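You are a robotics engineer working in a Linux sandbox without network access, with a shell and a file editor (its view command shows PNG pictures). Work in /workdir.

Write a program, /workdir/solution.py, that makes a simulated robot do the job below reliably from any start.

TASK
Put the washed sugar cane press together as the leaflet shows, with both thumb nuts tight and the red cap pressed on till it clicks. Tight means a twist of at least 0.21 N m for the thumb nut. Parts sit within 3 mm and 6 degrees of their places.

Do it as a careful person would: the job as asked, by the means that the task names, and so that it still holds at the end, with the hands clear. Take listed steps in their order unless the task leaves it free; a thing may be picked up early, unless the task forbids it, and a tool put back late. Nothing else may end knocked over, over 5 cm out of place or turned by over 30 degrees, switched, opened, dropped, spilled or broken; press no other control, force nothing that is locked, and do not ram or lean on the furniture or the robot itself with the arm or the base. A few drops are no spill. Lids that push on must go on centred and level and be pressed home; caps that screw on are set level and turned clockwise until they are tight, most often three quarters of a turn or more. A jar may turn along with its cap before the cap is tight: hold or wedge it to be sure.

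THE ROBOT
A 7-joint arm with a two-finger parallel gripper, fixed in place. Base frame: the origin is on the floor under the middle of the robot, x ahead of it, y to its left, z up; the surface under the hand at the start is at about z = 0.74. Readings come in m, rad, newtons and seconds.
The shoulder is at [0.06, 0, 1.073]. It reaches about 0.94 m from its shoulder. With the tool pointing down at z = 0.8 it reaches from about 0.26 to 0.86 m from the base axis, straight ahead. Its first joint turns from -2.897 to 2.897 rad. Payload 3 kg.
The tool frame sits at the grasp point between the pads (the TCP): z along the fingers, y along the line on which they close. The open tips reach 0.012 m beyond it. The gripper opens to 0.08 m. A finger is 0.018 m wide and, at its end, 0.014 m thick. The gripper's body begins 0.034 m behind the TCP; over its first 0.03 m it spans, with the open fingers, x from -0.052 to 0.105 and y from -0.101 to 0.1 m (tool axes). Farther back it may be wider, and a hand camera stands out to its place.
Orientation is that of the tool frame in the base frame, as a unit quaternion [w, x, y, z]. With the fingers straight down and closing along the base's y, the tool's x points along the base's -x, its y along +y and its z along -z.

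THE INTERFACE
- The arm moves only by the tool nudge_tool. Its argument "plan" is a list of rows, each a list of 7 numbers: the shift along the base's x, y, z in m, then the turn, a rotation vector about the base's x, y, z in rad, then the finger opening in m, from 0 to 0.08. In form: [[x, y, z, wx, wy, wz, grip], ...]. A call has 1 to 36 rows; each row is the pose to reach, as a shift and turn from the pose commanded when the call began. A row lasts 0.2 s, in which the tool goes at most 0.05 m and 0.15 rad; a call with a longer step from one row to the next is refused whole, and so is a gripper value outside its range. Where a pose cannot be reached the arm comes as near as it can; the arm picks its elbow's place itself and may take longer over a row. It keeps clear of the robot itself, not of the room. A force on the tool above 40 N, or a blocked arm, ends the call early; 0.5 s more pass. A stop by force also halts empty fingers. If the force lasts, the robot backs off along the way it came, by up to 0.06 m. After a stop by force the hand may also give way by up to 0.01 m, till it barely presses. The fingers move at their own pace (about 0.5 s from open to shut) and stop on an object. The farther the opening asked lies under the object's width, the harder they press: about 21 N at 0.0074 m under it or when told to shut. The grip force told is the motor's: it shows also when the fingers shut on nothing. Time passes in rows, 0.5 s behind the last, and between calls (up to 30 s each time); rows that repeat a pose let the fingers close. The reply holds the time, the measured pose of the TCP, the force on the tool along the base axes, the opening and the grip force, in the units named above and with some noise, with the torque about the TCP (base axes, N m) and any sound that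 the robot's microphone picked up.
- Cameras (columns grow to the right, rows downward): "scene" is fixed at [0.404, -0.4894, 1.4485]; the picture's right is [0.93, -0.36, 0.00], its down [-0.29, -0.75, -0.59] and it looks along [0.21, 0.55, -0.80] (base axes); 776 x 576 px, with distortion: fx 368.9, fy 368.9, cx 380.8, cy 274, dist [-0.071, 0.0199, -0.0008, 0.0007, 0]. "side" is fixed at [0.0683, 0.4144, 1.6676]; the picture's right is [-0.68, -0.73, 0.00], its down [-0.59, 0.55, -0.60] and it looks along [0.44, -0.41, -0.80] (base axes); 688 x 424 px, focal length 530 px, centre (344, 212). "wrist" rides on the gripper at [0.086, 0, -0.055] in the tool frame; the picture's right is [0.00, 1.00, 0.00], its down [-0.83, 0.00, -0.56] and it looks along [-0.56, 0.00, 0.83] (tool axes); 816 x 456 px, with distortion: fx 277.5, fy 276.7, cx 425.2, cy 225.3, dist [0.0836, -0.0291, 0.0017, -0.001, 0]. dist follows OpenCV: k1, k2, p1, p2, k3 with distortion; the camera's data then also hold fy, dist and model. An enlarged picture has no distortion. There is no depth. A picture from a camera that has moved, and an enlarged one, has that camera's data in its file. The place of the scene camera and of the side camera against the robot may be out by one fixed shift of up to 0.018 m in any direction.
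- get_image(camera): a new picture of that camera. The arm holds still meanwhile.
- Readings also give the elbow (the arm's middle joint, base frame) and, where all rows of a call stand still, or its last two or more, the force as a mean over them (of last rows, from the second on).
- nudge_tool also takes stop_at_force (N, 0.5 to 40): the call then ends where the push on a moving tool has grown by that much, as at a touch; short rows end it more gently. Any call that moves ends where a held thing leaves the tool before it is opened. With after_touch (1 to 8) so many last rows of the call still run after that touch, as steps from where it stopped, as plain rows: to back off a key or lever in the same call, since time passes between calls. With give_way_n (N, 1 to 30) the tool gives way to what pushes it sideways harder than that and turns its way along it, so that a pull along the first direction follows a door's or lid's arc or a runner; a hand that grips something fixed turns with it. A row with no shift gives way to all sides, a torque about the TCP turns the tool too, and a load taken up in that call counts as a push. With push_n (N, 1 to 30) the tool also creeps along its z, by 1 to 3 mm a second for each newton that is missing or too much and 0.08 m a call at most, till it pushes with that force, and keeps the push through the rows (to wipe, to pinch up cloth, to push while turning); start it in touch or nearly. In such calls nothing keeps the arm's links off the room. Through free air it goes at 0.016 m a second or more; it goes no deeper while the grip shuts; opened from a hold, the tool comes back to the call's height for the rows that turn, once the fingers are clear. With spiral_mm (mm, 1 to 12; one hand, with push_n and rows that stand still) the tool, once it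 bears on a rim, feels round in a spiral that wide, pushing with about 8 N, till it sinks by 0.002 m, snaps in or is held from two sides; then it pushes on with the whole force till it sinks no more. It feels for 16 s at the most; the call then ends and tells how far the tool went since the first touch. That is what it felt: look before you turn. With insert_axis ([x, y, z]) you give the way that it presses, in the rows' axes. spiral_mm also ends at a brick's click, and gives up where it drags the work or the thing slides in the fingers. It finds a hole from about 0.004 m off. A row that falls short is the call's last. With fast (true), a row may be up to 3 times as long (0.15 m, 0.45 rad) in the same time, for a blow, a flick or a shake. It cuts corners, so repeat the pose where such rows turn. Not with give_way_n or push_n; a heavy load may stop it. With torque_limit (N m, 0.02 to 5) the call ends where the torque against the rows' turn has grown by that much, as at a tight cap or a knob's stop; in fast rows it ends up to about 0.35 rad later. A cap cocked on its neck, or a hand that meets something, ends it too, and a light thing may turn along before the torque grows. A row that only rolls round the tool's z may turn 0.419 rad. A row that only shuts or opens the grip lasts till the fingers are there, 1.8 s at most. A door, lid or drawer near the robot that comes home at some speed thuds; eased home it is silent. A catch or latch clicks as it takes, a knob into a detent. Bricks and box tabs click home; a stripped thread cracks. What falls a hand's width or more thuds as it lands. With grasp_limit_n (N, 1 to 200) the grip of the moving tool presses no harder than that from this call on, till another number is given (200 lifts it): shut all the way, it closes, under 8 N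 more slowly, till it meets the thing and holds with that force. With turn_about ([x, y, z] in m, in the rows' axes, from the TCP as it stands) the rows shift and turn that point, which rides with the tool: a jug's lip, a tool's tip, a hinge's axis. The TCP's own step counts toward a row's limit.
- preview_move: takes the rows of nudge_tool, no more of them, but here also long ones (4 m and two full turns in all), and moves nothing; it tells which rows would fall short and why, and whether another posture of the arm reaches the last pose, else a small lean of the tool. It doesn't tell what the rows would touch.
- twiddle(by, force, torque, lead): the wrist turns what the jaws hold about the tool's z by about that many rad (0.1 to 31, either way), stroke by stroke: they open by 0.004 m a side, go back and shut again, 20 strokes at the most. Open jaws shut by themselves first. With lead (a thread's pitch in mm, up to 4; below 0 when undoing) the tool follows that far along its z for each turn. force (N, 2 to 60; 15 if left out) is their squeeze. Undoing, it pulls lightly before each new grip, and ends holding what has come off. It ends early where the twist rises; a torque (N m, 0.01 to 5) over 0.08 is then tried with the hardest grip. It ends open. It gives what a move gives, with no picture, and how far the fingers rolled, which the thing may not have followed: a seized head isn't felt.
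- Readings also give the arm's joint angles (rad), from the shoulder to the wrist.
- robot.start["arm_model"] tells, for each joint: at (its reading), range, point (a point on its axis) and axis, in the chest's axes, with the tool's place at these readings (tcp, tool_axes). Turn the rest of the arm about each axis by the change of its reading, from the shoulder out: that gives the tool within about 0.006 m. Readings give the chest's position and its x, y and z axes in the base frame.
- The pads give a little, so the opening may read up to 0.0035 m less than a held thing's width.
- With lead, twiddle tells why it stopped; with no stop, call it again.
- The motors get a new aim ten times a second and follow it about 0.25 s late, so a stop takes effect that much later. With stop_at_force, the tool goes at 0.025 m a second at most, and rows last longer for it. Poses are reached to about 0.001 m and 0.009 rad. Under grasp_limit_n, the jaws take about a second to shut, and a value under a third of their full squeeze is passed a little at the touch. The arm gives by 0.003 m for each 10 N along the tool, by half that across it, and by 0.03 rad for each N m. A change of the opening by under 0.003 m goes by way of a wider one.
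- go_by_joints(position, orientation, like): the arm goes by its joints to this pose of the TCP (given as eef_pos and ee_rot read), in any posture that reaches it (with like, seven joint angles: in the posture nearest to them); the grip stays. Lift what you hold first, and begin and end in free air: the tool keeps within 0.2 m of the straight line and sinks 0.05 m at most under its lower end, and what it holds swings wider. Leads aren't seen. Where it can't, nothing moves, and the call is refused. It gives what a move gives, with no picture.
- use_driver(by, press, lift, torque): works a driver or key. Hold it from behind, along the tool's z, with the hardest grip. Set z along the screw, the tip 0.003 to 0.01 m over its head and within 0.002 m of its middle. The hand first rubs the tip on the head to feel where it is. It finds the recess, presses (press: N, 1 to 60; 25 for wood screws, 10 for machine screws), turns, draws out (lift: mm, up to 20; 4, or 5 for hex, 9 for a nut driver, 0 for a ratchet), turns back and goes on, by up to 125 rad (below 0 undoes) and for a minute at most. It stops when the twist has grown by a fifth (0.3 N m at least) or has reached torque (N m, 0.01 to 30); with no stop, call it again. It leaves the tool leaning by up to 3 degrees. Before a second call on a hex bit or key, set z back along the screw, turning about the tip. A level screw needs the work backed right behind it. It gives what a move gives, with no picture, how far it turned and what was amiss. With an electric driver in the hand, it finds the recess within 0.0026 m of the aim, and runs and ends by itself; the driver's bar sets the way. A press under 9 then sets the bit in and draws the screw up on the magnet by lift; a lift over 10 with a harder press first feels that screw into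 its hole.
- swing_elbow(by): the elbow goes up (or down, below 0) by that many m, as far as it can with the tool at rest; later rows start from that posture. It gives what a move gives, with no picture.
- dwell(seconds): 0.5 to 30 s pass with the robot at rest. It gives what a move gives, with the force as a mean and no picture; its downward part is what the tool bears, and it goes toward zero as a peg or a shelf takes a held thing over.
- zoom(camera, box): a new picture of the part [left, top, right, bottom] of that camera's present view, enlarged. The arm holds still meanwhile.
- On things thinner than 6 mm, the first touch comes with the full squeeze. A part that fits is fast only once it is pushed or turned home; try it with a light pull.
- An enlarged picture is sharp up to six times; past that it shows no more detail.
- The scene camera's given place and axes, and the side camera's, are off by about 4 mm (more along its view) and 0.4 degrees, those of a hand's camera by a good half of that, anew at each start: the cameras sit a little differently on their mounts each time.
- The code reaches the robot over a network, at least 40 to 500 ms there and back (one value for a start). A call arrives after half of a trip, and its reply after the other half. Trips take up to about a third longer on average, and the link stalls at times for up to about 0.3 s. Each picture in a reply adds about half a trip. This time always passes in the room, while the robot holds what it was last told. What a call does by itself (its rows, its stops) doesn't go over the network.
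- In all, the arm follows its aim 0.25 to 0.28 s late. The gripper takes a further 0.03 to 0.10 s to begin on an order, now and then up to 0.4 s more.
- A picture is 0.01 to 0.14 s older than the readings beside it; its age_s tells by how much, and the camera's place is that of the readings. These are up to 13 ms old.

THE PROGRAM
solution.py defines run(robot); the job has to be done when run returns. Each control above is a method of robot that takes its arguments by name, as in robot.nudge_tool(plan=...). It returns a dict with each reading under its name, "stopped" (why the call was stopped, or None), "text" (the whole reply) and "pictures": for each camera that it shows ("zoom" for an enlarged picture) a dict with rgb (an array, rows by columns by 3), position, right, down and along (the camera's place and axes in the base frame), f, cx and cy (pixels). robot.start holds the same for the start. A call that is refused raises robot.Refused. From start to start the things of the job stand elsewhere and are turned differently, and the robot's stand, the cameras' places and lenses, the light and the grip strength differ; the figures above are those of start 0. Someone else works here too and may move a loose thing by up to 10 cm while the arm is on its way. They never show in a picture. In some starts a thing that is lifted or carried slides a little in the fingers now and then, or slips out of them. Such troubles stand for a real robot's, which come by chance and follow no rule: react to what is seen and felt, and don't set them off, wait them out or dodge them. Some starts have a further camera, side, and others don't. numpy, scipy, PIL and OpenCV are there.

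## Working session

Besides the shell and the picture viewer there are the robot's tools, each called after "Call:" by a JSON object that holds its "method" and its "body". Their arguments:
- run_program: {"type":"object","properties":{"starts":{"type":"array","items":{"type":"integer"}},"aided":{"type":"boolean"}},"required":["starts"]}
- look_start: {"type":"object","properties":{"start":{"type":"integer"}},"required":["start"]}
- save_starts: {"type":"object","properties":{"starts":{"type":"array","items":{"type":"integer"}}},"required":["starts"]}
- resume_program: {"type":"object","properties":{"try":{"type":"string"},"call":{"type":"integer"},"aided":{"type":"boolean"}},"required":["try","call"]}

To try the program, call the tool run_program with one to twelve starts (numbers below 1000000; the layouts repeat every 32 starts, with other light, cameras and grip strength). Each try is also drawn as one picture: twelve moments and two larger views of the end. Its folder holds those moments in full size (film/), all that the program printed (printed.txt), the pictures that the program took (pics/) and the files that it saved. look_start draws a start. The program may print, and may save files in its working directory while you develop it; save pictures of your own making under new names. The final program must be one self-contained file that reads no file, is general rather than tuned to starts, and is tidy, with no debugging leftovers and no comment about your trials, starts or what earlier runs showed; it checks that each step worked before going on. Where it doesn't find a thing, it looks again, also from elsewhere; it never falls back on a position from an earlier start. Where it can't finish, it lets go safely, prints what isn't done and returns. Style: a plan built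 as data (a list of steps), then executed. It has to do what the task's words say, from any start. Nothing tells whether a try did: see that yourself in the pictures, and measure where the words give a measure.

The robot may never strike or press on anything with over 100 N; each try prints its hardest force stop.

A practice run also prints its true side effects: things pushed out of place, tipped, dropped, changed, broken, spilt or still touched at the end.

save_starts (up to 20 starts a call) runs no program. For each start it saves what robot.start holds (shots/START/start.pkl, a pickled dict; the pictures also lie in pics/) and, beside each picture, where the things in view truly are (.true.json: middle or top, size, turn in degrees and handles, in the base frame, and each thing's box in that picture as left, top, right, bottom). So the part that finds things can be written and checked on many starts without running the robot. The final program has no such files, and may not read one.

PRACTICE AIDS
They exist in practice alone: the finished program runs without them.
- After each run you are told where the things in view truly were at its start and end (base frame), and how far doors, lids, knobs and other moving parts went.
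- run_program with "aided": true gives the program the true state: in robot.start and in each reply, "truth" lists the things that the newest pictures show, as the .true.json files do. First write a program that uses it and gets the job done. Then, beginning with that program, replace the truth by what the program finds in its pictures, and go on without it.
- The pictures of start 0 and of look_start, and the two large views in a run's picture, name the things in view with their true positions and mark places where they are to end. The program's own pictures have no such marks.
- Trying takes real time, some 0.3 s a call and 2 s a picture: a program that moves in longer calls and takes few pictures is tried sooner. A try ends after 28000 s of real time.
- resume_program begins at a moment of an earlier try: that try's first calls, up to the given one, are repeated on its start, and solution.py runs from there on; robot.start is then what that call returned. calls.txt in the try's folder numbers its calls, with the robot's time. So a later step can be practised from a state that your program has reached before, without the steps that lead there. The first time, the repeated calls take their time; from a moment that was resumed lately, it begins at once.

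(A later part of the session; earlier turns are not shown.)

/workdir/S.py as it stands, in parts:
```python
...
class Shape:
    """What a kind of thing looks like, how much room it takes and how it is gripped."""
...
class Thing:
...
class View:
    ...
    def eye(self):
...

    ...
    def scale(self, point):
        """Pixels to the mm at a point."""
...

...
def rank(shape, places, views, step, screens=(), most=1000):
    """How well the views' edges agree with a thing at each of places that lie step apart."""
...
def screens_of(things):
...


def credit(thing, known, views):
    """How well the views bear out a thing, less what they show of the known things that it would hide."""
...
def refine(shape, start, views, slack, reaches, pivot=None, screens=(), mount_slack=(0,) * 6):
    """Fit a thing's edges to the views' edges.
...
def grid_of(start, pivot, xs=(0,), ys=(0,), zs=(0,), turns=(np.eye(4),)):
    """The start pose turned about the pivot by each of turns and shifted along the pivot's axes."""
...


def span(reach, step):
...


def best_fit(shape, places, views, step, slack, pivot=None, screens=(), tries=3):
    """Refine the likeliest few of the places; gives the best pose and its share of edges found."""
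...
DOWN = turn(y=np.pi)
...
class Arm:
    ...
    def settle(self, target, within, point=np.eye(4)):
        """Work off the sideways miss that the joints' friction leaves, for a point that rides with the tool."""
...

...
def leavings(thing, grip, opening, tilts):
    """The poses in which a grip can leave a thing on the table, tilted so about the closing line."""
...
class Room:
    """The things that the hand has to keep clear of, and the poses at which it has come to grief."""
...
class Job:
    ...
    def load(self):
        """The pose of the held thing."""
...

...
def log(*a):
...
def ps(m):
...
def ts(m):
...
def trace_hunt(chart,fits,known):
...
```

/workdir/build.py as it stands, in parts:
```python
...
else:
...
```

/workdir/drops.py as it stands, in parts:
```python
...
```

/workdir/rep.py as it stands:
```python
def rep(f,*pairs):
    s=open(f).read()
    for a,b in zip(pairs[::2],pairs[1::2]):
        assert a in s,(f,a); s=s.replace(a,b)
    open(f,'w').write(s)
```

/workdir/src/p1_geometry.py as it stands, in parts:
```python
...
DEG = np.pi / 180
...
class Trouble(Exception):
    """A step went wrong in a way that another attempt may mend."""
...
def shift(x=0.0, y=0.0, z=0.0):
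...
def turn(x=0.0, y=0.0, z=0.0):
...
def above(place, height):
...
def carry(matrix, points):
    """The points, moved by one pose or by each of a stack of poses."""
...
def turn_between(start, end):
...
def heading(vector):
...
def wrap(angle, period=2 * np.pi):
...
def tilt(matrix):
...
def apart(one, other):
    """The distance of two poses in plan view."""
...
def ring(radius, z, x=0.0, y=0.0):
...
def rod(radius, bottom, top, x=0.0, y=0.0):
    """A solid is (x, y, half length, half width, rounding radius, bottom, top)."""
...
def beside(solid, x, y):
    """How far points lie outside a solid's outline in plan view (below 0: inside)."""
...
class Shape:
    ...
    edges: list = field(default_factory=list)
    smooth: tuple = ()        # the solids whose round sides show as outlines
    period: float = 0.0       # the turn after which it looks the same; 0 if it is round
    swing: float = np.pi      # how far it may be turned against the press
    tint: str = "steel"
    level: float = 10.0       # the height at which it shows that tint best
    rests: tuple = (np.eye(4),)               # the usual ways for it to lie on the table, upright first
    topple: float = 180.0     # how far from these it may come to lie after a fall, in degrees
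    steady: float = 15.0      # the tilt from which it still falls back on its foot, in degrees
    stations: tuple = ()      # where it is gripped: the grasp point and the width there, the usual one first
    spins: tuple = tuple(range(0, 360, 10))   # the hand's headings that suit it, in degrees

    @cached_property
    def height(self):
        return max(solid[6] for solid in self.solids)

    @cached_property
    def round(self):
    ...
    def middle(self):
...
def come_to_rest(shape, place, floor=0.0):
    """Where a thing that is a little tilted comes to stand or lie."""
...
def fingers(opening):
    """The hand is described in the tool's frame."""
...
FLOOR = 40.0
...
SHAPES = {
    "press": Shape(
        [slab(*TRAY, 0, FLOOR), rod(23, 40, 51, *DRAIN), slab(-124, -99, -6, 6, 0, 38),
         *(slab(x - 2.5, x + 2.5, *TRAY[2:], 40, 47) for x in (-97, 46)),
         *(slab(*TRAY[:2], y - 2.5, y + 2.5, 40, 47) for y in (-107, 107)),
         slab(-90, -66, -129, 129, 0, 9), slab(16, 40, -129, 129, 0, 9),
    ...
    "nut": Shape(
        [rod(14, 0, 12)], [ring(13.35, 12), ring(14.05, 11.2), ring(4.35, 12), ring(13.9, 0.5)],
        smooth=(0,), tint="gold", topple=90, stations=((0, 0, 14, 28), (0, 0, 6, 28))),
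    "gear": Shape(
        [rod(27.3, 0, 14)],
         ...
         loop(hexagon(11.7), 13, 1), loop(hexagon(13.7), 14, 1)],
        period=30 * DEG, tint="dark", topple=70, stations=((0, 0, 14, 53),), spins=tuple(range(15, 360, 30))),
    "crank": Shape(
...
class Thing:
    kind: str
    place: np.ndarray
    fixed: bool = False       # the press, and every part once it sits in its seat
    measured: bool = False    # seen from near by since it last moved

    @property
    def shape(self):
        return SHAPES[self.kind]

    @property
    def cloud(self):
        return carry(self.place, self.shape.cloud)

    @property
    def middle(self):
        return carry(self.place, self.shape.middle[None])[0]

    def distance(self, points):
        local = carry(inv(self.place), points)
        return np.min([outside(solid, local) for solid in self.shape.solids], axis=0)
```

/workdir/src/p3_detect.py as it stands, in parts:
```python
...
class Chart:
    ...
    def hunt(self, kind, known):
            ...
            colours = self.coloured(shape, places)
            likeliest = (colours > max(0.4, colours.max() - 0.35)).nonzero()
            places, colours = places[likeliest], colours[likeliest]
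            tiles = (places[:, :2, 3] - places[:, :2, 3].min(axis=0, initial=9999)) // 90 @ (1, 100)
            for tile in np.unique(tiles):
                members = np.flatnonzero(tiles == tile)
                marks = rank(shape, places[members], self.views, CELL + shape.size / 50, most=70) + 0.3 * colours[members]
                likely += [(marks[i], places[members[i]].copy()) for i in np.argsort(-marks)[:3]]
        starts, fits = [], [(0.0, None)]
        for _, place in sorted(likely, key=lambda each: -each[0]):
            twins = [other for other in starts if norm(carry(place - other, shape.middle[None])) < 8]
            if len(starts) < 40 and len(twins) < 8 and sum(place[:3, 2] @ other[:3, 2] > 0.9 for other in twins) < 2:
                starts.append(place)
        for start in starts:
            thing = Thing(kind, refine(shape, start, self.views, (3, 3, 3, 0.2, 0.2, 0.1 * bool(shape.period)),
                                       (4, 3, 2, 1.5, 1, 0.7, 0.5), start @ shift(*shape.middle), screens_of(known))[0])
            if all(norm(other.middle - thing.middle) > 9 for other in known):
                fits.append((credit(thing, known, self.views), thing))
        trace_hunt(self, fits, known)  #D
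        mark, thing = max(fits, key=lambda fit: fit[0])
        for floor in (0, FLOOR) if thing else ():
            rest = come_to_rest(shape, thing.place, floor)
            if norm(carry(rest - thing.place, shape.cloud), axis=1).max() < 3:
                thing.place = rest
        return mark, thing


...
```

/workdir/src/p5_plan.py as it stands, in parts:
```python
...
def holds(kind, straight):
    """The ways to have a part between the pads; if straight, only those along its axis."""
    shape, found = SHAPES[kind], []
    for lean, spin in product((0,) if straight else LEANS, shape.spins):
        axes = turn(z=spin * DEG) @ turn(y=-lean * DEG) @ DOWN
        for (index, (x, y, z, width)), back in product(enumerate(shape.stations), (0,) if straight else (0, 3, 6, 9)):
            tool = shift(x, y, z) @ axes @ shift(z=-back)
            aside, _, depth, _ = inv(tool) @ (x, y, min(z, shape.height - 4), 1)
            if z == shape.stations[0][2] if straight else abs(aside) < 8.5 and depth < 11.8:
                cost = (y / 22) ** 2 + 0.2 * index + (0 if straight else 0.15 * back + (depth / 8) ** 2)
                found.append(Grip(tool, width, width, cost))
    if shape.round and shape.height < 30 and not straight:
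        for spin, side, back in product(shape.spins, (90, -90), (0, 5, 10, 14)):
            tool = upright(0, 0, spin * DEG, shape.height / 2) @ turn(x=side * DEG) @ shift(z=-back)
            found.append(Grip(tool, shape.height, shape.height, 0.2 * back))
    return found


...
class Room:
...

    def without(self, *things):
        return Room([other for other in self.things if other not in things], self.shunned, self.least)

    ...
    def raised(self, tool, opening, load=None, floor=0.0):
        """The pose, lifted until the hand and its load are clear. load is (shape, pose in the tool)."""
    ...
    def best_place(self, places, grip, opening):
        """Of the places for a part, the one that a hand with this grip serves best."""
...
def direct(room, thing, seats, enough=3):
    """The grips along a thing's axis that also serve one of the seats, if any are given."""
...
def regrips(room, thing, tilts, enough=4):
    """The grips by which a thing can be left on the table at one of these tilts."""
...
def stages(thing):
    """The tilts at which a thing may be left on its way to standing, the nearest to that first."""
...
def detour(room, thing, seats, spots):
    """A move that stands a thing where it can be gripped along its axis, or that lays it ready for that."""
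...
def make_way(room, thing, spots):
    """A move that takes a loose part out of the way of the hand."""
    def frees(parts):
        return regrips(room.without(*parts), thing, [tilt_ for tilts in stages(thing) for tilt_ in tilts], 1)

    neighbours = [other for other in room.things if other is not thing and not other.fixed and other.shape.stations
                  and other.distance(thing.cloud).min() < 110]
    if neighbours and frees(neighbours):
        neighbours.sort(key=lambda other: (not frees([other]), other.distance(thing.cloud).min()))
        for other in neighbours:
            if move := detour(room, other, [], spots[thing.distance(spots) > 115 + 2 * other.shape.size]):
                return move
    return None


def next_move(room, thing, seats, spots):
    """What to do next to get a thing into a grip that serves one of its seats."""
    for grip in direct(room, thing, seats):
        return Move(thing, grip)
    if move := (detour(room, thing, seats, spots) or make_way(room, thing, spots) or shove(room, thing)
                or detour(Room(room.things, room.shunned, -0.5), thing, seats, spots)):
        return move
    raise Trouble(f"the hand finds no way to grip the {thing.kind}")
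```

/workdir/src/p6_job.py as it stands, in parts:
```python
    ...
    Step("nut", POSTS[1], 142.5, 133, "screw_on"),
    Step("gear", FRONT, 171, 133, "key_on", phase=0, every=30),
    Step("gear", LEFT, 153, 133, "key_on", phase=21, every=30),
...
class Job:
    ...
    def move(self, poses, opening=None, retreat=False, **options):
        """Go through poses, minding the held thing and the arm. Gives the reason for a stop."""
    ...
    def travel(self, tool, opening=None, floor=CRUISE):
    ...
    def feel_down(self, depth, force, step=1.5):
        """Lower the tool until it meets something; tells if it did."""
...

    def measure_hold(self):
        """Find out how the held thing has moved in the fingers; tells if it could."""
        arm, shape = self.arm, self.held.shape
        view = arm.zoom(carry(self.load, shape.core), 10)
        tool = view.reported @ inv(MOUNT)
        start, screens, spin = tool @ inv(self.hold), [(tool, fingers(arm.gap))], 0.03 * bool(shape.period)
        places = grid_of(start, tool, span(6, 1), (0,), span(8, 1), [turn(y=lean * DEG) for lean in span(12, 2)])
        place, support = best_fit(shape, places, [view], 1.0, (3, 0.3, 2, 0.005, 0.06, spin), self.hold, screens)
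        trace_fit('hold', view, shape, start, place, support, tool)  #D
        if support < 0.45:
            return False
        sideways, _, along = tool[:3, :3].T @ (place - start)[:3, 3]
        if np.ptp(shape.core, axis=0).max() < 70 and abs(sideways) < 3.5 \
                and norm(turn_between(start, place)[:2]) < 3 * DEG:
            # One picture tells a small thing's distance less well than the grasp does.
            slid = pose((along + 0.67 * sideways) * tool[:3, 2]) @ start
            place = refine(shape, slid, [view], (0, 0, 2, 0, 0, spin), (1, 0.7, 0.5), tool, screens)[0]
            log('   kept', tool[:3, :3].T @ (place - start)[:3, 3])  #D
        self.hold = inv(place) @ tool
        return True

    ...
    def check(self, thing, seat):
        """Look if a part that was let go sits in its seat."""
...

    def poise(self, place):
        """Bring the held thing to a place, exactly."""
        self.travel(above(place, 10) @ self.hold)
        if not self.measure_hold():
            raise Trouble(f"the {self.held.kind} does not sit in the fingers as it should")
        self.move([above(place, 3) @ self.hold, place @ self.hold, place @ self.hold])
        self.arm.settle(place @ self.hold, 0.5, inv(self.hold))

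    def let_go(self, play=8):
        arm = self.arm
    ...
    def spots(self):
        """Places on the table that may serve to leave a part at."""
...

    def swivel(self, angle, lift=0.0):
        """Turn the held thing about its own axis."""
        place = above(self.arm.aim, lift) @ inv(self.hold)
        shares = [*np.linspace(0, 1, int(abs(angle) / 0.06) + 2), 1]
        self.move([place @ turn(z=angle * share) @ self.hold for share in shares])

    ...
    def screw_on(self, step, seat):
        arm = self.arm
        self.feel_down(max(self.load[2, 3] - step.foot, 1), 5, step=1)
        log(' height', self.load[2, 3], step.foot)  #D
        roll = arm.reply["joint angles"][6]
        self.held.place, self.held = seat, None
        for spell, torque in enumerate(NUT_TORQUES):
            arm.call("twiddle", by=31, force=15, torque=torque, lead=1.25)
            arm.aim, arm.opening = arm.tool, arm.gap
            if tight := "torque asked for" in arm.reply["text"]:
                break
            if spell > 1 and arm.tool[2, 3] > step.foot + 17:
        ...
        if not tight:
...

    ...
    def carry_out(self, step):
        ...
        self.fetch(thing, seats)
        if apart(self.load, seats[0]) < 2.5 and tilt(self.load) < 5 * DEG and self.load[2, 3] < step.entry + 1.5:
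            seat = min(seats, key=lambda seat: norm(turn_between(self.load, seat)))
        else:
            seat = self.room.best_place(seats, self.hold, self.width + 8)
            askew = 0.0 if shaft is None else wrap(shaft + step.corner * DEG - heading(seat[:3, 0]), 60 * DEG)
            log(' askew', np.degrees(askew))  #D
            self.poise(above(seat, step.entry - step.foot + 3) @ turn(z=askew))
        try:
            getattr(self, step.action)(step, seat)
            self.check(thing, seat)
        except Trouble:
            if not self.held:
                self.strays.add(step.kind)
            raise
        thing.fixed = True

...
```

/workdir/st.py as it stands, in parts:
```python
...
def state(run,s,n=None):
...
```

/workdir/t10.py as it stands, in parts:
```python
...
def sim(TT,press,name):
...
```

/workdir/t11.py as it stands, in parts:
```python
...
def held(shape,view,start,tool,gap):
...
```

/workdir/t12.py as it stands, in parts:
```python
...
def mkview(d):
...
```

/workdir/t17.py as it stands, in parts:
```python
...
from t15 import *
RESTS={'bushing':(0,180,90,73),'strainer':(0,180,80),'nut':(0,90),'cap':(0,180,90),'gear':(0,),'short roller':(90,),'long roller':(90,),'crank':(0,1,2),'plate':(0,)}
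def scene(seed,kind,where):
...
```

View /workdir/tmp/s.png

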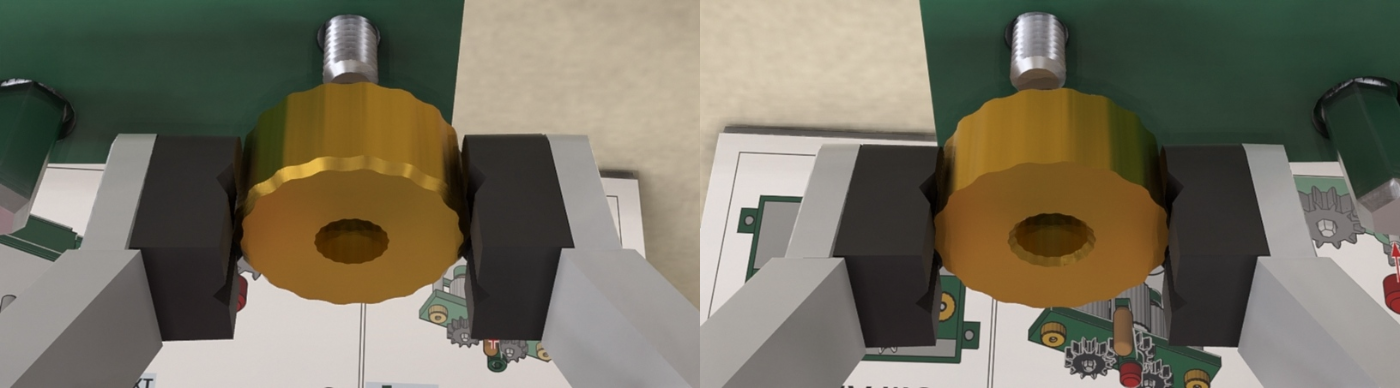

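```bash
cd /workdir && export OMP_NUM_THREADS=1 OPENBLAS_NUM_THREADS=1 && python3 - <<'E'
from rep import rep
rep('src/p1_geometry.py',
'''        [rod(14, 0, 12)], [ring(13.35, 12), ring(14.05, 11.2), ring(4.35, 12), ring(13.9, 0.5)],
        smooth=(0,), tint="gold", topple=90, stations=((0, 0, 14, 28), (0, 0, 6, 28))),''',
'''        [rod(14, 0, 12)],
        [ring(13.35, 12), ring(14.05, 11.2), ring(4.35, 12), ring(14.05, 0), ring(5.4, 0), ring(4.35, 0.8)],
        smooth=(0,), tint="gold", twin=shift(z=12) @ turn(x=np.pi), stations=((0, 0, 14, 28), (0, 0, 6, 28))),''',
'''        period=30 * DEG, tint="dark", topple=70, stations=((0, 0, 14, 53),), spins=tuple(range(15, 360, 30))),''',
'''        period=30 * DEG, tint="dark", topple=70, twin=turn(z=30 * DEG),
        stations=((0, 0, 14, 53),), spins=tuple(range(15, 360, 30))),''',
'''    steady: float = 15.0 ''','''    twin: np.ndarray = None   # a turn after which only a close look tells it from how it was
    steady: float = 15.0 ''')
E
python3 build.py lib; cat > t18.py <<'E'
from t12 import *
import pickle
kind=sys.argv[1]; shape=SHAPES[kind]; res=[]
for f in sorted(glob.glob('runs/01[578]_start*/fit*.pkl')):
    d=pickle.load(open(f,'rb'))
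    if d['kind']!=kind or d['name']!='hold': continue
    v=mkview(d); tool=d['frame']; screens=[(tool,fingers(d['gap']))]; o=[]
    for p in (d['place'],d['place']@shape.twin):
        q,s,_=refine(shape,p,[v],(3,.3,2,.005,.06,0.03*bool(shape.period)),(1,0.7,0.5,0.4,0.35),tool,screens)
        o.append((s,rank(shape,q[None],[v],0.5,screens)[0],rank(shape,p[None],[v],0.5,screens)[0]))
    o=np.array(o); res.append((o[0]-o[1],f,o[0]))
res.sort(key=lambda r:r[0][0])
print(len(res))
for r in res[:12]+res[-2:]: print(r[0].round(2),r[2].round(2),r[1][5:])
E
python3 t18.py nut; python3 t18.py gear
```

```text
66
[-0.29 -0.29 -0.11] [0.69 0.46 0.44] 018_start72/fit034.pkl
[0.06 0.06 0.06] [0.83 0.65 0.55] 015_start2/fit031.pkl
[0.08 0.02 0.08] [0.81 0.69 0.62] 018_start76/fit035.pkl
[ 0.1   0.05 -0.07] [0.82 0.67 0.53] 018_start72/fit032.pkl
[0.13 0.09 0.36] [0.89 0.63 0.62] 015_start14/fit031.pkl
[0.13 0.12 0.17] [0.84 0.68 0.61] 015_start12/fit036.pkl
[0.13 0.04 0.22] [0.95 0.66 0.62] 018_start64/fit035.pkl
[ 0.13 -0.02 -0.05] [0.91 0.66 0.65] 017_start40/fit031.pkl
[0.15 0.08 0.02] [0.84 0.65 0.5 ] 018_start66/fit031.pkl
[0.15 0.15 0.49] [0.93 0.72 0.7 ] 018_start75/fit033.pkl
[0.15 0.06 0.23] [0.95 0.7  0.65] 017_start32/fit009.pkl
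[0.16 0.16 0.38] [0.92 0.7  0.68] 018_start76/fit037.pkl
[0.33 0.22 0.38] [0.94 0.74 0.69] 018_start75/fit036.pkl
[0.33 0.25 0.37] [0.96 0.7  0.65] 015_start3/fit030.pkl
92
[-0.13 -0.11 -0.08] [0.73 0.49 0.5 ] 018_start75/fit042.pkl
[-0.12 -0.12 -0.1 ] [0.75 0.36 0.37] 018_start68/fit036.pkl
[-0.1  -0.13 -0.12] [0.71 0.44 0.44] 018_start70/fit047.pkl
[-0.1  -0.12 -0.1 ] [0.71 0.42 0.43] 018_start68/fit035.pkl
[-0.1  -0.11 -0.09] [0.74 0.41 0.42] 018_start75/fit043.pkl
[-0.1  -0.12 -0.11] [0.79 0.45 0.44] 017_start33/fit035.pkl
[-0.09 -0.12 -0.12] [0.75 0.39 0.37] 018_start70/fit046.pkl
[-0.08 -0.13 -0.1 ] [0.76 0.38 0.39] 018_start70/fit049.pkl
[0.05 0.1  0.1 ] [0.84 0.47 0.46] 015_start1/fit045.pkl
[0.05 0.07 0.08] [0.84 0.57 0.56] 015_start12/fit050.pkl
[0.05 0.11 0.11] [0.81 0.48 0.49] 018_start68/fit045.pkl
[0.06 0.11 0.13] [0.9  0.73 0.72] 015_start14/fit043.pkl
[0.15 0.13 0.13] [0.92 0.61 0.61] 018_start66/fit041.pkl
[0.17 0.16 0.16] [0.87 0.68 0.68] 018_start77/fit047.pkl
```

```bash
cd /workdir && export OMP_NUM_THREADS=1 OPENBLAS_NUM_THREADS=1 && cat > t19.py <<'E'
from t12 import *
import pickle
kind=sys.argv[1]; shape=SHAPES[kind]
for f in sorted(glob.glob('runs/01[5-9]_start*/hunt*.pkl')+glob.glob('runs/02*_start*/hunt*.pkl')):
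    d=pickle.load(open(f,'rb'))
    if not d['fits'] or d['fits'][0][1]!=kind or d['fits'][0][0]<0.4: continue
    vs=[mkview(v) for v in d['views']]; known=[Thing(*t) for t in d['known']]; p0=d['fits'][0][2]; o=[]
    for p in (p0,p0@shape.twin):
        q,s,_=refine(shape,p,vs,(3,3,3,.2,.2,0.1*bool(shape.period)),(4,3,2,1.5,1,0.7,0.5),p@shift(*shape.middle),screens_of(known))
        s2=refine(shape,q,vs,(3,3,3,.2,.2,0.1*bool(shape.period)),(0.4,0.35),p@shift(*shape.middle),screens_of(known))[1]
        o.append((credit(Thing(kind,q),known,vs),s,s2))
    o=np.array(o); print(f[5:],ps(p0),'px/mm %.1f'%vs[0].scale(p0[:3,3]),o[0].round(2),(o[0]-o[1]).round(2))
E
python3 t19.py nut; python3 t19.py gear;  cat > a.py <<'E'
from t12 import *
import pickle
for kind in ('nut','gear'):
  shape=SHAPES[kind]; res=[]
  for f in sorted(glob.glob('runs/01[578]_start*/fit*.pkl')):
    d=pickle.load(open(f,'rb'))
    if d['kind']!=kind or d['name']!='inspect': continue
    v=mkview(d); o=[]
    for p in (d['place'],d['place']@shape.twin):
        q,s,_=refine(shape,p,[v],(3,3,0,0,0,0.03*bool(shape.period)),(1,0.7,0.5,0.4,0.35),d['place'])
        o.append((s,rank(shape,q[None],[v],0.5)[0]))
    o=np.array(o); res.append((o[0]-o[1],f,o[0]))
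  res.sort(key=lambda r:r[0][0])
  print(kind,len(res))
  for r in res[:7]+res[-1:]: print(r[0].round(2),r[2].round(2),r[1][5:])
E
python3 a.py
```

```text
017_start33/hunt11.pkl (529.1 37.8 11.1 yaw 44.9 tilt 4.2) px/mm 5.5 [0.54 0.76 0.65] [0.05 0.02 0.01]
017_start33/hunt3.pkl (807.2 314.1 13.9 yaw 52.2 tilt 47.6) px/mm 5.4 [0.42 0.61 0.53] [-0.05 -0.03  0.04]
017_start33/hunt5.pkl (658.5 334.8 11.2 yaw 45.0 tilt 6.2) px/mm 5.4 [0.53 0.73 0.61] [0.02 0.02 0.03]
017_start33/hunt8.pkl (400.9 214.9 12.5 yaw 44.5 tilt 74.2) px/mm 5.6 [0.5  0.75 0.64] [0.08 0.06 0.04]
017_start40/hunt10.pkl (487.8 -539.5 -0.1 yaw -0.0 tilt 4.4) px/mm 5.3 [0.68 0.92 0.81] [0.06 0.12 0.16]
017_start40/hunt3.pkl (593.6 -312.1 11.3 yaw -0.5 tilt 3.0) px/mm 5.4 [0.51 0.74 0.59] [0.   0.02 0.  ]
017_start40/hunt5.pkl (483.5 -328.6 11.1 yaw 0.2 tilt 3.1) px/mm 5.4 [0.54 0.75 0.59] [ 0.04  0.06 -0.01]
017_start40/hunt6.pkl (659.6 -32.1 132.7 yaw -0.8 tilt 3.4) px/mm 1.3 [0.78 0.84 0.79] [0.03 0.12 0.12]
017_start40/hunt7.pkl (627.3 -624.4 -0.6 yaw -0.0 tilt 2.5) px/mm 5.4 [0.71 0.96 0.85] [0.06 0.15 0.17]
017_start40/hunt8.pkl (490.2 -541.5 -0.6 yaw -0.1 tilt 3.0) px/mm 5.3 [0.69 0.95 0.81] [0.05 0.15 0.16]
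017_start45/hunt3.pkl (520.1 -171.6 12.7 yaw -50.8 tilt 81.1) px/mm 5.4 [0.43 0.64 0.54] [-0.   -0.04 -0.02]
017_start45/hunt6.pkl (543.0 -184.2 -1.5 yaw -0.2 tilt 0.9) px/mm 5.2 [0.62 0.84 0.7 ] [ 0.01 -0.   -0.01]
018_start72/hunt2.pkl (538.7 -543.8 0.4 yaw 0.1 tilt 2.5) px/mm 5.4 [0.61 0.89 0.72] [-0.14 -0.05 -0.08]
018_start72/hunt3.pkl (660.8 -207.6 134.0 yaw 0.3 tilt 2.7) px/mm 1.3 [0.78 0.8  0.73] [-0.   -0.04 -0.06]
018_start72/hunt4.pkl (661.2 -209.1 133.5 yaw 1.2 tilt 3.5) px/mm 1.9 [0.8  0.8  0.74] [ 0.01 -0.02 -0.08]
018_start72/hunt5.pkl (660.6 -208.6 133.7 yaw 0.1 tilt 1.4) px/mm 1.3 [0.77 0.81 0.74] [-0.01 -0.04 -0.05]
018_start72/hunt6.pkl (660.8 -208.8 133.6 yaw 0.4 tilt 3.2) px/mm 1.8 [0.79 0.8  0.76] [ 0.   -0.03 -0.07]
018_start72/hunt7.pkl (660.8 -208.0 133.9 yaw 0.8 tilt 2.2) px/mm 1.3 [0.79 0.8  0.73] [-0.   -0.03 -0.04]
017_start45/hunt12.pkl (595.1 16.0 65.9 yaw -22.5 tilt 77.4) px/mm 1.3 [0.45 0.55 0.56] [0.03 0.02 0.01]
018_start68/hunt10.pkl (727.8 -109.6 1.1 yaw 55.6 tilt 0.2) px/mm 3.9 [0.66 0.92 0.77] [0.1  0.07 0.06]
018_start68/hunt2.pkl (605.2 -30.6 1.2 yaw 44.2 tilt 1.0) px/mm 3.9 [0.57 0.84 0.7 ] [-0.11 -0.07 -0.06]
018_start68/hunt4.pkl (804.2 46.7 1.0 yaw 66.5 tilt 0.9) px/mm 3.9 [0.57 0.85 0.71] [-0.12 -0.08 -0.07]
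018_start68/hunt6.pkl (447.4 148.9 1.5 yaw 45.1 tilt 0.5) px/mm 3.8 [0.65 0.92 0.77] [0.1  0.07 0.07]
018_start68/hunt8.pkl (447.6 155.0 0.4 yaw 48.2 tilt 0.7) px/mm 3.9 [0.69 0.92 0.78] [0.11 0.07 0.08]
018_start68/hunt9.pkl (697.4 -27.1 0.9 yaw 66.5 tilt 1.4) px/mm 3.9 [0.65 0.91 0.78] [0.09 0.06 0.07]
018_start70/hunt4.pkl (656.6 -15.2 4.7 yaw 0.5 tilt 11.4) px/mm 4.0 [0.49 0.73 0.6 ] [-0.11 -0.06 -0.09]
018_start70/hunt6.pkl (721.8 -30.2 0.8 yaw 15.0 tilt 1.5) px/mm 3.9 [0.57 0.86 0.7 ] [-0.11 -0.07 -0.08]
nut 64
[0.04 0.1 ] [0.79 0.6 ] 015_start14/fit030.pkl
[0.06 0.07] [0.78 0.62] 015_start0/fit037.pkl
[0.07 0.1 ] [0.82 0.64] 018_start72/fit028.pkl
[0.07 0.08] [0.84 0.61] 018_start76/fit031.pkl
[0.07 0.07] [0.83 0.65] 018_start75/fit035.pkl
[0.07 0.11] [0.81 0.63] 018_start77/fit029.pkl
[0.08 0.08] [0.85 0.61] 015_start1/fit027.pkl
[0.23 0.1 ] [0.84 0.56] 015_start12/fit035.pkl
gear 90
[-0.01 -0.06] [0.79 0.54] 017_start33/fit034.pkl
[-0.01  0.05] [0.82 0.63] 015_start3/fit040.pkl
[-0.    0.05] [0.79 0.62] 015_start14/fit044.pkl
[-0.    0.03] [0.78 0.57] 015_start3/fit036.pkl
[-0.   -0.06] [0.78 0.58] 018_start75/fit041.pkl
[0.   0.06] [0.79 0.59] 015_start0/fit045.pkl
[0.   0.05] [0.82 0.62] 015_start5/fit049.pkl
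[0.14 0.13] [0.86 0.61] 018_start66/fit036.pkl
```

```bash
cd /workdir && grep -E "fit[0-9]+ (hold|inspect|check)|hunt|TROUBLE|STEP (8|9|10)|DROP|height" runs/017_start45/log.txt | sed -n '/STEP 8/,/STEP 10/p' | cut -c1-150; grep -n "hunt6" -B6 -A6 runs/017_start45/log.txt | grep -v "#" | cut -c1-170
```

```text
158-   skew [0.25, 0.28, 0.06]
161-   skew [0.49, 0.29, 0.1]
162-  hunt5 bushing 0.83 (542.9 -184.3 22.3 yaw -0.3 tilt 179.8) bushing 0.83 (542.9 -184.3 22.3 yaw -0.3 tilt 179.8)
163:  hunt6 nut 0.63 (543.0 -184.2 -1.5 yaw -0.2 tilt 0.9) nut 0.60 (546.2 -184.4 1.0 yaw 5.3 tilt 30.9)
164- grip gear (491.8 -231.4 14.0 roll 84.1 lean 0.0,-0.0) [0.0, 0.0, 14.0] 71 1.28 (409.2 -319.4 0.0 yaw -45.0 tilt 0.0)
166-   skew [0.56, -0.04, 0.28]
167-  fit8 inspect 0.82 d [1.51, -0.16, 0.0] rot [0.0, 0.0, -0.4] (493.3 -231.5 0.0 yaw 10.5 tilt 0.0)
168-   rivals gear 0.82
169- grip gear (493.3 -231.5 14.0 roll 83.6 lean 0.0,-0.0) [0.0, 0.0, 14.0] 71 1.28 (409.2 -319.4 0.0 yaw -45.0 tilt 0.0)
```

```bash
cd /workdir && export OMP_NUM_THREADS=1 OPENBLAS_NUM_THREADS=1 && python3 - <<'E'
from rep import rep
rep('src/p1_geometry.py',
'twin=shift(z=12) @ turn(x=np.pi), stations','twins=(shift(z=12) @ turn(x=np.pi),), stations',
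'twin=turn(z=30 * DEG),','twins=(turn(z=30 * DEG),),',
'    twin: np.ndarray = None   # a turn after which only a close look tells it from how it was\n',
'    twins: tuple = ()         # turns after which only a close look tells it from how it was\n')
rep('src/p3_detect.py',
'''        starts, fits = [], [(0.0, None)]
''','''        starts = []
''',
'''            twins = [other for other in starts if norm(carry(place - other, shape.middle[None])) < 8]
            if len(starts) < 40 and len(twins) < 8 and sum(place[:3, 2] @ other[:3, 2] > 0.9 for other in twins) < 2:
                starts.append(place)
        for start in starts:
            thing = Thing(kind, refine(shape, start, self.views, (3, 3, 3, 0.2, 0.2, 0.1 * bool(shape.period)),
                                       (4, 3, 2, 1.5, 1, 0.7, 0.5), start @ shift(*shape.middle), screens_of(known))[0])
            if all(norm(other.middle - thing.middle) > 9 for other in known):
                fits.append((credit(thing, known, self.views), thing))
        trace_hunt(self, fits, known)  #D
        mark, thing = max(fits, key=lambda fit: fit[0])
        for floor in (0, FLOOR) if thing else ():
            rest = come_to_rest(shape, thing.place, floor)
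            if norm(carry(rest - thing.place, shape.cloud), axis=1).max() < 3:
                thing.place = rest
        return mark, thing
''','''            near = [other for other in starts if norm(carry(place - other, shape.middle[None])) < 8]
            if len(starts) < 40 and len(near) < 8 and sum(place[:3, 2] @ other[:3, 2] > 0.9 for other in near) < 2:
                starts.append(place)
        if not starts:
            return 0.0, None
        fits = sorted((self.fitted(kind, start, known) for start in starts), key=lambda fit: -fit[0])
        fits += [self.fitted(kind, fits[0][1].place @ twin, known) for twin in shape.twins]
        trace_hunt(self, [None] + fits, known)  #D
        mark, thing = max(fits, key=lambda fit: fit[0])
        for floor in (0, FLOOR):
            rest = come_to_rest(shape, thing.place, floor)
            if norm(carry(rest - thing.place, shape.cloud), axis=1).max() < 3:
                thing.place = rest
        return mark, thing

    def fitted(self, kind, start, known):
        """A thing fitted freely to the views, as (mark, thing). The mark is 0 where a known thing is."""
        shape = SHAPES[kind]
        thing = Thing(kind, refine(shape, start, self.views, (3, 3, 3, 0.2, 0.2, 0.1 * bool(shape.period)),
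                                   (4, 3, 2, 1.5, 1, 0.7, 0.5), start @ shift(*shape.middle), screens_of(known))[0])
        free = all(norm(other.middle - thing.middle) > 9 for other in known)
        return credit(thing, known, self.views) if free else 0.0, thing
''')
rep('src/p5_plan.py',
'''def next_move(room, thing, seats, spots):
    """What to do next to get a thing into a grip that serves one of its seats."""
    for grip in direct(room, thing, seats):
''','''def look_ahead(room, thing, seat, spots):
    """A move that takes a loose part from where this thing, once in its seat, would shut it in."""
    later, seated = room.without(thing).beside(thing, seat)

    def aside(points):
        return seated.distance(points * (1, 1, 0) + (0, 0, seat[2, 3] + 4))

    for other in room.without(thing).loose:
        if aside(other.cloud).min() < 110 and not direct(later, other, [], 1) \\
                and not regrips(later, other, stages(other)[0], 1):
            if move := detour(room, other, [], spots[aside(spots) > 150]):
                return move
    return None


def next_move(room, thing, seats, spots):
    """What to do next to get a thing into a grip that serves one of its seats."""
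    if move := look_ahead(room, thing, seats[0], spots):
        return move
    for grip in direct(room, thing, seats):
''',
'''    neighbours = [other for other in room.things if other is not thing and not other.fixed and other.shape.stations
                  and other.distance(thing.cloud).min() < 110]
''','''    neighbours = [other for other in room.without(thing).loose if other.distance(thing.cloud).min() < 110]
''',
'''    def without(self, *things):
''','''    @property
    def loose(self):
        return [thing for thing in self.things if thing.shape.stations and not thing.fixed]

    def without(self, *things):
''')
rep('src/p6_job.py',
'''"key_on", phase=0, every=30)''','''"key_on", phase=0, every=60)''',
'''    def measure_hold(self):
        """Find out how the held thing has moved in the fingers; tells if it could."""
''','''    def measure_hold(self, twins=()):
        """Find out how the held thing has moved in the fingers; tells if it could."""
''',
'''        start, screens, spin = tool @ inv(self.hold), [(tool, fingers(arm.gap))], 0.03 * bool(shape.period)
        places = grid_of(start, tool, span(6, 1), (0,), span(8, 1), [turn(y=lean * DEG) for lean in span(12, 2)])
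        place, support = best_fit(shape, places, [view], 1.0, (3, 0.3, 2, 0.005, 0.06, spin), self.hold, screens)
''','''        screens, spin, fits = [(tool, fingers(arm.gap))], 0.03 * bool(shape.period), []
        for start in (tool @ inv(self.hold) @ twin for twin in (np.eye(4), *twins)):
            places = grid_of(start, tool, span(6, 1), (0,), span(8, 1), [turn(y=lean * DEG) for lean in span(12, 2)])
            fits.append((start, *best_fit(shape, places, [view], 1.0, (3, 0.3, 2, 0.005, 0.06, spin),
                                          inv(start) @ tool, screens)))
        start, place, support = max(fits, key=lambda fit: fit[2])
        log('   twins', *[fit[2] for fit in fits])  #D
''',
'''    def poise(self, place):
        """Bring the held thing to a place, exactly."""
        self.travel(above(place, 10) @ self.hold)
        if not self.measure_hold():
            raise Trouble(f"the {self.held.kind} does not sit in the fingers as it should")
        self.move([above(place, 3) @ self.hold, place @ self.hold, place @ self.hold])
        self.arm.settle(place @ self.hold, 0.5, inv(self.hold))

''','',
'''    def swivel(self, angle, lift=0.0):
''','''    def poise(self, step, seats, shaft):
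        """Bring the held part exactly over the seat that suits the hand, in line with the shaft; gives the seat."""
        arm, room, thing, height = self.arm, self.room, self.held, step.entry - step.foot + 3
        seat = room.best_place(seats, self.hold, self.width + 8)
        self.travel(room.raised(above(seat, height + 10) @ self.hold, arm.gap, (thing.shape, inv(self.hold))))
        sure = self.measure_hold(thing.shape.twins)
        seats = [seat for seat in seats if norm(turn_between(self.load, seat)) < 36 * DEG]
        if not (sure and seats):
            raise Trouble(f"the {thing.kind} does not sit in the fingers as it should")
        seat = min(seats, key=lambda seat: norm(turn_between(self.load, seat)))
        askew = 0.0 if shaft is None else wrap(shaft + step.corner * DEG - heading(seat[:3, 0]), 60 * DEG)
        log(' askew', np.degrees(askew))  #D
        tool = above(seat, height) @ turn(z=askew) @ self.hold
        self.move([above(tool, max(arm.aim[2, 3] - tool[2, 3] - 8, 3))] * 2)
        if self.feel_down(arm.aim[2, 3] - tool[2, 3], 10, step=5):
            raise Trouble(f"the {thing.kind} met something over its seat")
        arm.settle(tool, 0.5, inv(self.hold))
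        return seat

    def swivel(self, angle, lift=0.0):
''',
'''        self.feel_down(max(self.load[2, 3] - step.foot, 1), 5, step=1)
        log(' height', self.load[2, 3], step.foot)  #D
''','''        fresh = self.load[2, 3] > step.entry + 1
        self.feel_down(max(self.load[2, 3] - step.foot, 1), 5, step=1)
        log(' height', self.load[2, 3], step.foot)  #D
        if fresh and self.load[2, 3] < step.foot + 4:
            raise Trouble("the nut slides over the thread")
''',
'''        if apart(self.load, seats[0]) < 2.5 and tilt(self.load) < 5 * DEG and self.load[2, 3] < step.entry + 1.5:
            seat = min(seats, key=lambda seat: norm(turn_between(self.load, seat)))
        else:
            seat = self.room.best_place(seats, self.hold, self.width + 8)
            askew = 0.0 if shaft is None else wrap(shaft + step.corner * DEG - heading(seat[:3, 0]), 60 * DEG)
            log(' askew', np.degrees(askew))  #D
            self.poise(above(seat, step.entry - step.foot + 3) @ turn(z=askew))
        try:
            getattr(self, step.action)(step, seat)
            self.check(thing, seat)
        except Trouble:
            if not self.held:
                self.strays.add(step.kind)
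            raise
''','''        try:
            if apart(self.load, seats[0]) < 2.5 and tilt(self.load) < 5 * DEG and self.load[2, 3] < step.entry + 1:
                seat = min(seats, key=lambda seat: norm(turn_between(self.load, seat)))
            else:
                seat = self.poise(step, seats, shaft)
            getattr(self, step.action)(step, seat)
            self.check(thing, seat)
        except Trouble:
            self.strays.add(step.kind)
            raise
''')
E
python3 build.py lib; cat > a.py <<'E'
from st import *
th,press=state('018',77,1)
sim([t for t in th if t.kind!='press'],press,'L13')
E
python3 a.py; python3 t10.py 0 5 11 12; python3 t17.py table nut 0 8 v
```

```text
L13 t54 BLOCKER cap r389 tilt0>0 lean0,-4>2,-4 z17 c6 t6
0 t28 short roller r806 tilt90>90 lean-21,-21>12,27 z32 c5 t4; short roller r696 tilt90>0 lean-18,-35>-3,-49 z99 c4 t3
5 t18 plate tight 6.5 off 0 open 5
11 t20 short roller r541 tilt90>0 lean-23,39>6,-44 z54 c14 t1; SHOVE 139 plate r635 tilt0>0 lean4,29>-2,29 z19 c22 t8; plate r657 tilt0>0 lean23,9>15,-19 z17 c8 t1
12 t23 long roller r758 tilt90>90 lean-3,-9>4,-9 z48 c2 t3; long roller r406 tilt90>0 lean-14,37>11,48 z102 c5 t2; nut r646 tilt0>0 lean4,24>18,16 z19 c8 t2
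nut 8/8 t2 0:(-111,-239,(90))mm 1:(114,-185,(90))mm 2:(-101,163,(0)) 3:(-122,157,(0)) 4:(-31,248,(90))mm 5:(67,8,(90))mmm 6:(126,69,(90))mm 7:(96,143,(90))m
```

```bash
cd /workdir && export OMP_NUM_THREADS=1 OPENBLAS_NUM_THREADS=1 && sed -i "s/'nut':(0,90)/'nut':(180,180,90,0)/" t17.py && (python3 t17.py table nut 0 16 v & python3 t17.py tray nut 0 16 v; wait)
```

```text
nut 8/16 t10 0:(25,9,(90)) 1:(-59,53,(90))mm 2:(-54,66,(180))mm 3:(-62,63,(180))mm 4:(-71,78,(0))m 5:(17,3,(0)) 6:(-47,-27,(90)) 7:(-53,78,(90))mm 8:(-43,-83,(180)) 9:(-51,43,(0)) 10:(-66,69,(0))m 11:(-74,90,(180))mm 12:(-46,-57,(180)) 13:(24,65,(0)) 14:(-45,43,(0)) 15:(-41,-56,(90))m
Still running in the background as job /tmp/bash_jobs.1000/b5b2af37d585 (pid 1834).
```

```bash
cd /workdir && ps aux | grep t17 | head; kill -- -$(cat /tmp/bash_jobs.1000/b5b2af37d585/pid); export OMP_NUM_THREADS=1 OPENBLAS_NUM_THREADS=1; timeout 200 python3 t17.py table nut 0 3 v
```

```text
agent     1857  0.0  0.0   4320  2648 ?        S    12:46   0:00 grep t17
```

```bash
cd /workdir && export OMP_NUM_THREADS=1 OPENBLAS_NUM_THREADS=1; cat > a.py <<'E'
from t17 import *
for seed in range(3):
    things,th,press,step,info=scene(seed,'nut','table'); print(info,ps(th.place))
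    room=Room(things)
    for tilts in stages(th):
        t=time.time(); g=regrips(room,th,tilts); print(tilts,len(g),'t%.1f'%(time.time()-t))
        for x in g[:4]:
            rest=next(leavings(th,x.tool,x.opening,tilts)); print('   ',ts(th.place@x.tool),'%.1f'%x.cost,'->',ps(rest),'slant %.0f'%np.degrees(tilt(rest@x.tool@DOWN)))
E
timeout 200 python3 a.py
```

```text
(-111, -239, np.int64(90)) (491.1 -257.7 14.0 yaw 61.7 tilt 90.0)
[0, -15.0, 15.0] 0 t0.3
(90, -90, 102, -102) 9 t0.2
    (505.0 -256.3 14.0 roll 35.5 lean 0.1,0.0) 1.3 -> (0.0 0.0 14.0 yaw 0.0 tilt 90.0) slant 0
    (505.0 -256.3 17.0 roll 35.5 lean 0.1,0.0) 1.9 -> (0.0 0.0 14.0 yaw 0.0 tilt 90.0) slant 0
    (505.0 -256.3 14.0 roll 35.5 lean 0.1,0.0) 2.0 -> (0.0 0.0 14.0 yaw 0.0 tilt 90.0) slant 0
    (497.0 -257.1 14.0 roll 36.0 lean 0.1,0.0) 2.0 -> (0.0 0.0 14.0 yaw 0.0 tilt 90.0) slant 0
(None,) 12 t0.2
    (505.0 -256.3 14.0 roll 35.5 lean 0.1,0.0) 1.3 -> (0.0 0.0 14.0 yaw 61.7 tilt 90.0) slant 0
    (497.0 -257.1 14.0 roll 126.0 lean 0.1,0.0) 1.9 -> (0.0 0.0 14.0 yaw 61.7 tilt 90.0) slant 0
    (505.0 -256.3 14.0 roll 35.5 lean 0.1,0.0) 2.0 -> (0.0 0.0 14.0 yaw 61.7 tilt 90.0) slant 0
    (497.0 -257.1 14.0 roll 36.0 lean 0.1,0.0) 2.0 -> (0.0 0.0 14.0 yaw 61.7 tilt 90.0) slant 0
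(114, -185, np.int64(90)) (687.1 329.1 13.6 yaw 3.9 tilt 90.0)
[0, -15.0, 15.0] 0 t0.1
(90, -90, 102, -102) 6 t0.2
    (699.7 335.3 13.6 roll -1.4 lean -0.0,-0.0) 1.0 -> (0.0 0.0 14.0 yaw 0.0 tilt 90.0) slant 0
    (692.5 331.8 13.6 roll -1.4 lean -0.0,-0.0) 1.3 -> (0.0 0.0 14.0 yaw 0.0 tilt 90.0) slant 0
    (699.7 335.3 13.6 roll -1.4 lean -0.0,-0.0) 1.7 -> (0.0 0.0 14.0 yaw 0.0 tilt 90.0) slant 0
    (692.5 331.8 13.6 roll -1.4 lean -0.0,-0.0) 2.0 -> (0.0 0.0 14.0 yaw 0.0 tilt 90.0) slant 0
(None,) 9 t0.2
    (699.7 335.3 13.6 roll -1.4 lean -0.0,-0.0) 1.0 -> (0.0 0.0 14.0 yaw 3.9 tilt 90.0) slant 0
    (692.5 331.8 13.6 roll -1.4 lean -0.0,-0.0) 1.3 -> (0.0 0.0 14.0 yaw 3.9 tilt 90.0) slant 0
    (699.7 335.3 13.6 roll -1.4 lean -0.0,-0.0) 1.7 -> (0.0 0.0 14.0 yaw 3.9 tilt 90.0) slant 0
    (692.5 331.8 13.6 roll -1.4 lean -0.0,-0.0) 2.0 -> (0.0 0.0 14.0 yaw 3.9 tilt 90.0) slant 0
(-101, 163, np.int64(180)) (409.4 393.1 12.2 yaw -147.0 tilt 179.9)
[0, -15.0, 15.0] 0 t0.2
(90, -90, 102, -102) 0 t0.2
(None,) 26 t0.5
    (409.4 393.1 15.2 roll 34.7 lean -0.1,-0.1) 4.5 -> (0.0 0.0 12.0 yaw -147.0 tilt 179.9) slant 0
    (409.4 393.1 15.2 roll 64.7 lean -0.1,-0.1) 4.5 -> (0.0 0.0 12.0 yaw -147.0 tilt 179.9) slant 0
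    (409.4 393.1 15.2 roll 44.7 lean -0.1,-0.1) 4.5 -> (0.0 0.0 12.0 yaw -147.0 tilt 179.9) slant 0
    (409.4 393.1 15.2 roll 54.7 lean -0.1,-0.1) 4.5 -> (0.0 0.0 12.0 yaw -147.0 tilt 179.9) slant 0
```

```bash
cd /workdir && export OMP_NUM_THREADS=1 OPENBLAS_NUM_THREADS=1; python3 - <<'E'
from rep import rep
rep('src/p5_plan.py','min(z, shape.height - 4), 1)','np.clip(z, 4, shape.height - 4), 1)')
rep('src/p1_geometry.py','''twins=(shift(z=12) @ turn(x=np.pi),), stations=((0, 0, 14, 28), (0, 0, 6, 28))),''','''twins=(shift(z=12) @ turn(x=np.pi),),
        stations=((0, 0, 14, 28), (0, 0, 6, 28), (0, 0, -2, 28))),''')
E
python3 build.py lib; (timeout 280 python3 t17.py table nut 0 8 v & timeout 280 python3 t17.py table nut 8 16 v; wait)
```

```text
nut 7/8 t3 8:(126,-94,(180))mmm 9:(103,-246,(0)) 10:(-131,171,(0)) 11:(-157,233,(180))mmm 12:(112,-162,(180))mm 13:(82,162,(0)) 14:(46,-227,(0)) 15:(69,-81,(90))
nut 8/8 t3 0:(-111,-239,(90))mm 1:(114,-185,(90))mm 2:(-101,163,(180))mm 3:(-122,157,(180))mmm 4:(-31,248,(0)) 5:(67,8,(0))m 6:(126,69,(90))mm 7:(96,143,(90))m
```

```bash
cd /workdir && python3 build.py dev
```

```text
(no output)
```

Call:
{"method": "run_program", "body": {"starts": [16,17,18,19,20,21,22,23,24,25,26,27]}}

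```text
start 16: the simulator could not run this start; take another

start 17: the simulator could not run this start; take another

start 18: the simulator could not run this start; take another

start 19: the simulator could not run this start; take another

start 20: the simulator could not run this start; take another

start 21: the simulator could not run this start; take another

start 22: the simulator could not run this start; take another

start 23: the simulator could not run this start; take another

start 24: the simulator could not run this start; take another

start 25: the simulator could not run this start; take another

start 26: the simulator could not run this start; take another

start 27: the simulator could not run this start; take another
```

```bash
cd /workdir; ls runs | tail -14; ls runs/019* 2>/dev/null | head; df -h /workdir | tail -1; free -g | head -2; python3 -c "import ast;ast.parse(open('solution.py').read());print('parses')"; python3 -c "import solution; print('imports')"; ps aux --sort=-%cpu | head -4 | cut -c1-150
```

```text
018_start78
018_start79
019_start16
019_start17
019_start18
019_start19
019_start20
019_start21
019_start22
019_start23
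019_start24
019_start25
019_start26
019_start27
runs/019_start16:
fit001.jpg
fit001.pkl
fit002.jpg
fit002.pkl
fit003.jpg
fit003.pkl
fit004.jpg
fit004.pkl
fit005.jpg
/dev/vda        252G  3.6G   78G   5% /
               total        used        free      shared  buff/cache   available
Mem:               3           0           3           0           0           3
parses
imports
USER       PID %CPU %MEM    VSZ   RSS TTY      STAT START   TIME COMMAND
root         1  0.6  0.3  65560 13124 ?        S<Ll 12:20   0:19 /process_api --firecracker-init --addr 0.0.0.0:2024 --max-ws-buffer-size 32768 --bloc
root       441  0.5  0.0      0     0 ?        I    12:20   0:15 [kdamond.0]
```

```bash
cd /workdir && for s in 16 17 18 19 20 21 22 23 24 25 26 27; do echo "$s: $(ls runs/019_start$s | wc -l) files; $(grep STEP runs/019_start$s/log.txt | tail -1); $(grep -c TROUBLE runs/019_start$s/log.txt) troubles; $(ls -l --time-style=+%T runs/019_start$s/log.txt | awk '{print $6}') $(tail -1 runs/019_start$s/log.txt | cut -c1-90)"; done; ls runs/019_start16 | grep -v -E "^(fit|state)"; dmesg 2>/dev/null | tail -5
```

```text
16: 122 files; STEP 14 cap (-16.1, 0.0) after call 293 real 899; 0 troubles; 13:07:56    #310 t1018 nu 1 (328.7 585.6 259.6 roll 19.5 lean -0.0,0.8) w31.9 F-1,0,-0.5 T-0.02,0.0
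17: 76 files; STEP 3 bushing (16.3, -36.0) after call 255 real 826; 3 troubles; 13:08:33    kept [0.0, -0.0, 0.55]
18: 85 files; STEP 9 nut (0.0, -88.0) after call 224 real 827; 0 troubles; 13:07:58  height 140.6 133
19: 112 files; STEP 14 cap (-16.1, 0.0) after call 291 real 902; 0 troubles; 13:08:29    #292 t997 sw by=0.2 (469.2 301.5 194.3 roll 199.9 lean -0.2,0.0) w34.5 F0,0,0.3 T0.00,0
20: 113 files; STEP 13 crank (-16.1, 0.0) after call 273 real 824; 0 troubles; 13:08:30  height 145.52 151.3
21: 93 files; STEP 9 nut (0.0, -88.0) after call 231 real 755; 2 troubles; 13:08:34    #326 t912 nu 2 (399.4 220.2 122.0 roll 147.0 lean -22.4,-34.3) w80.1 F-1,-0,-0.8 T-0.02
22: 92 files; STEP 9 nut (0.0, -88.0) after call 235 real 814; 1 troubles; 13:08:28    #260 t863 tw by=31 force=15 torqu=0.28 lead=1.25 (402.2 459.9 149.5 roll 220.9 lean -0.
23: 69 files; STEP 5 short roller (16.3, -36.0) after call 145 real 634; 2 troubles; 13:08:33    #205 t574 nu 36 (7.1 717.5 160.3 roll -60.4 lean 1.8,0.8) w80.1 F0,-1,-0.7 T-0.02,-0.01
24: 85 files; STEP 9 nut (0.0, -88.0) after call 197 real 745; 3 troubles; 13:08:33    #249 t721 nu 12 (733.2 10.5 317.2 roll 44.0 lean -10.7,11.6) w80.0 F-0,-0,0.3 T0.02,0.0
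25: 112 files; STEP 9 nut (0.0, -88.0) after call 302 real 904; 1 troubles; 13:07:47  height 139.92 133
26: 79 files; STEP 9 nut (0.0, -88.0) after call 185 real 719; 3 troubles; 13:08:30    #247 t784 nu 14 (631.8 351.6 313.1 roll 13.9 lean -1.9,8.0) w79.5 F-0,-0,-0.2 T-0.01,-0
27: 56 files; STEP 3 bushing (16.3, -36.0) after call 122 real 622; 4 troubles; 13:08:29 TROUBLE the hand finds no way to grip the bushing
log.txt
pics
printed.txt
solution.py
survey1.pkl
```

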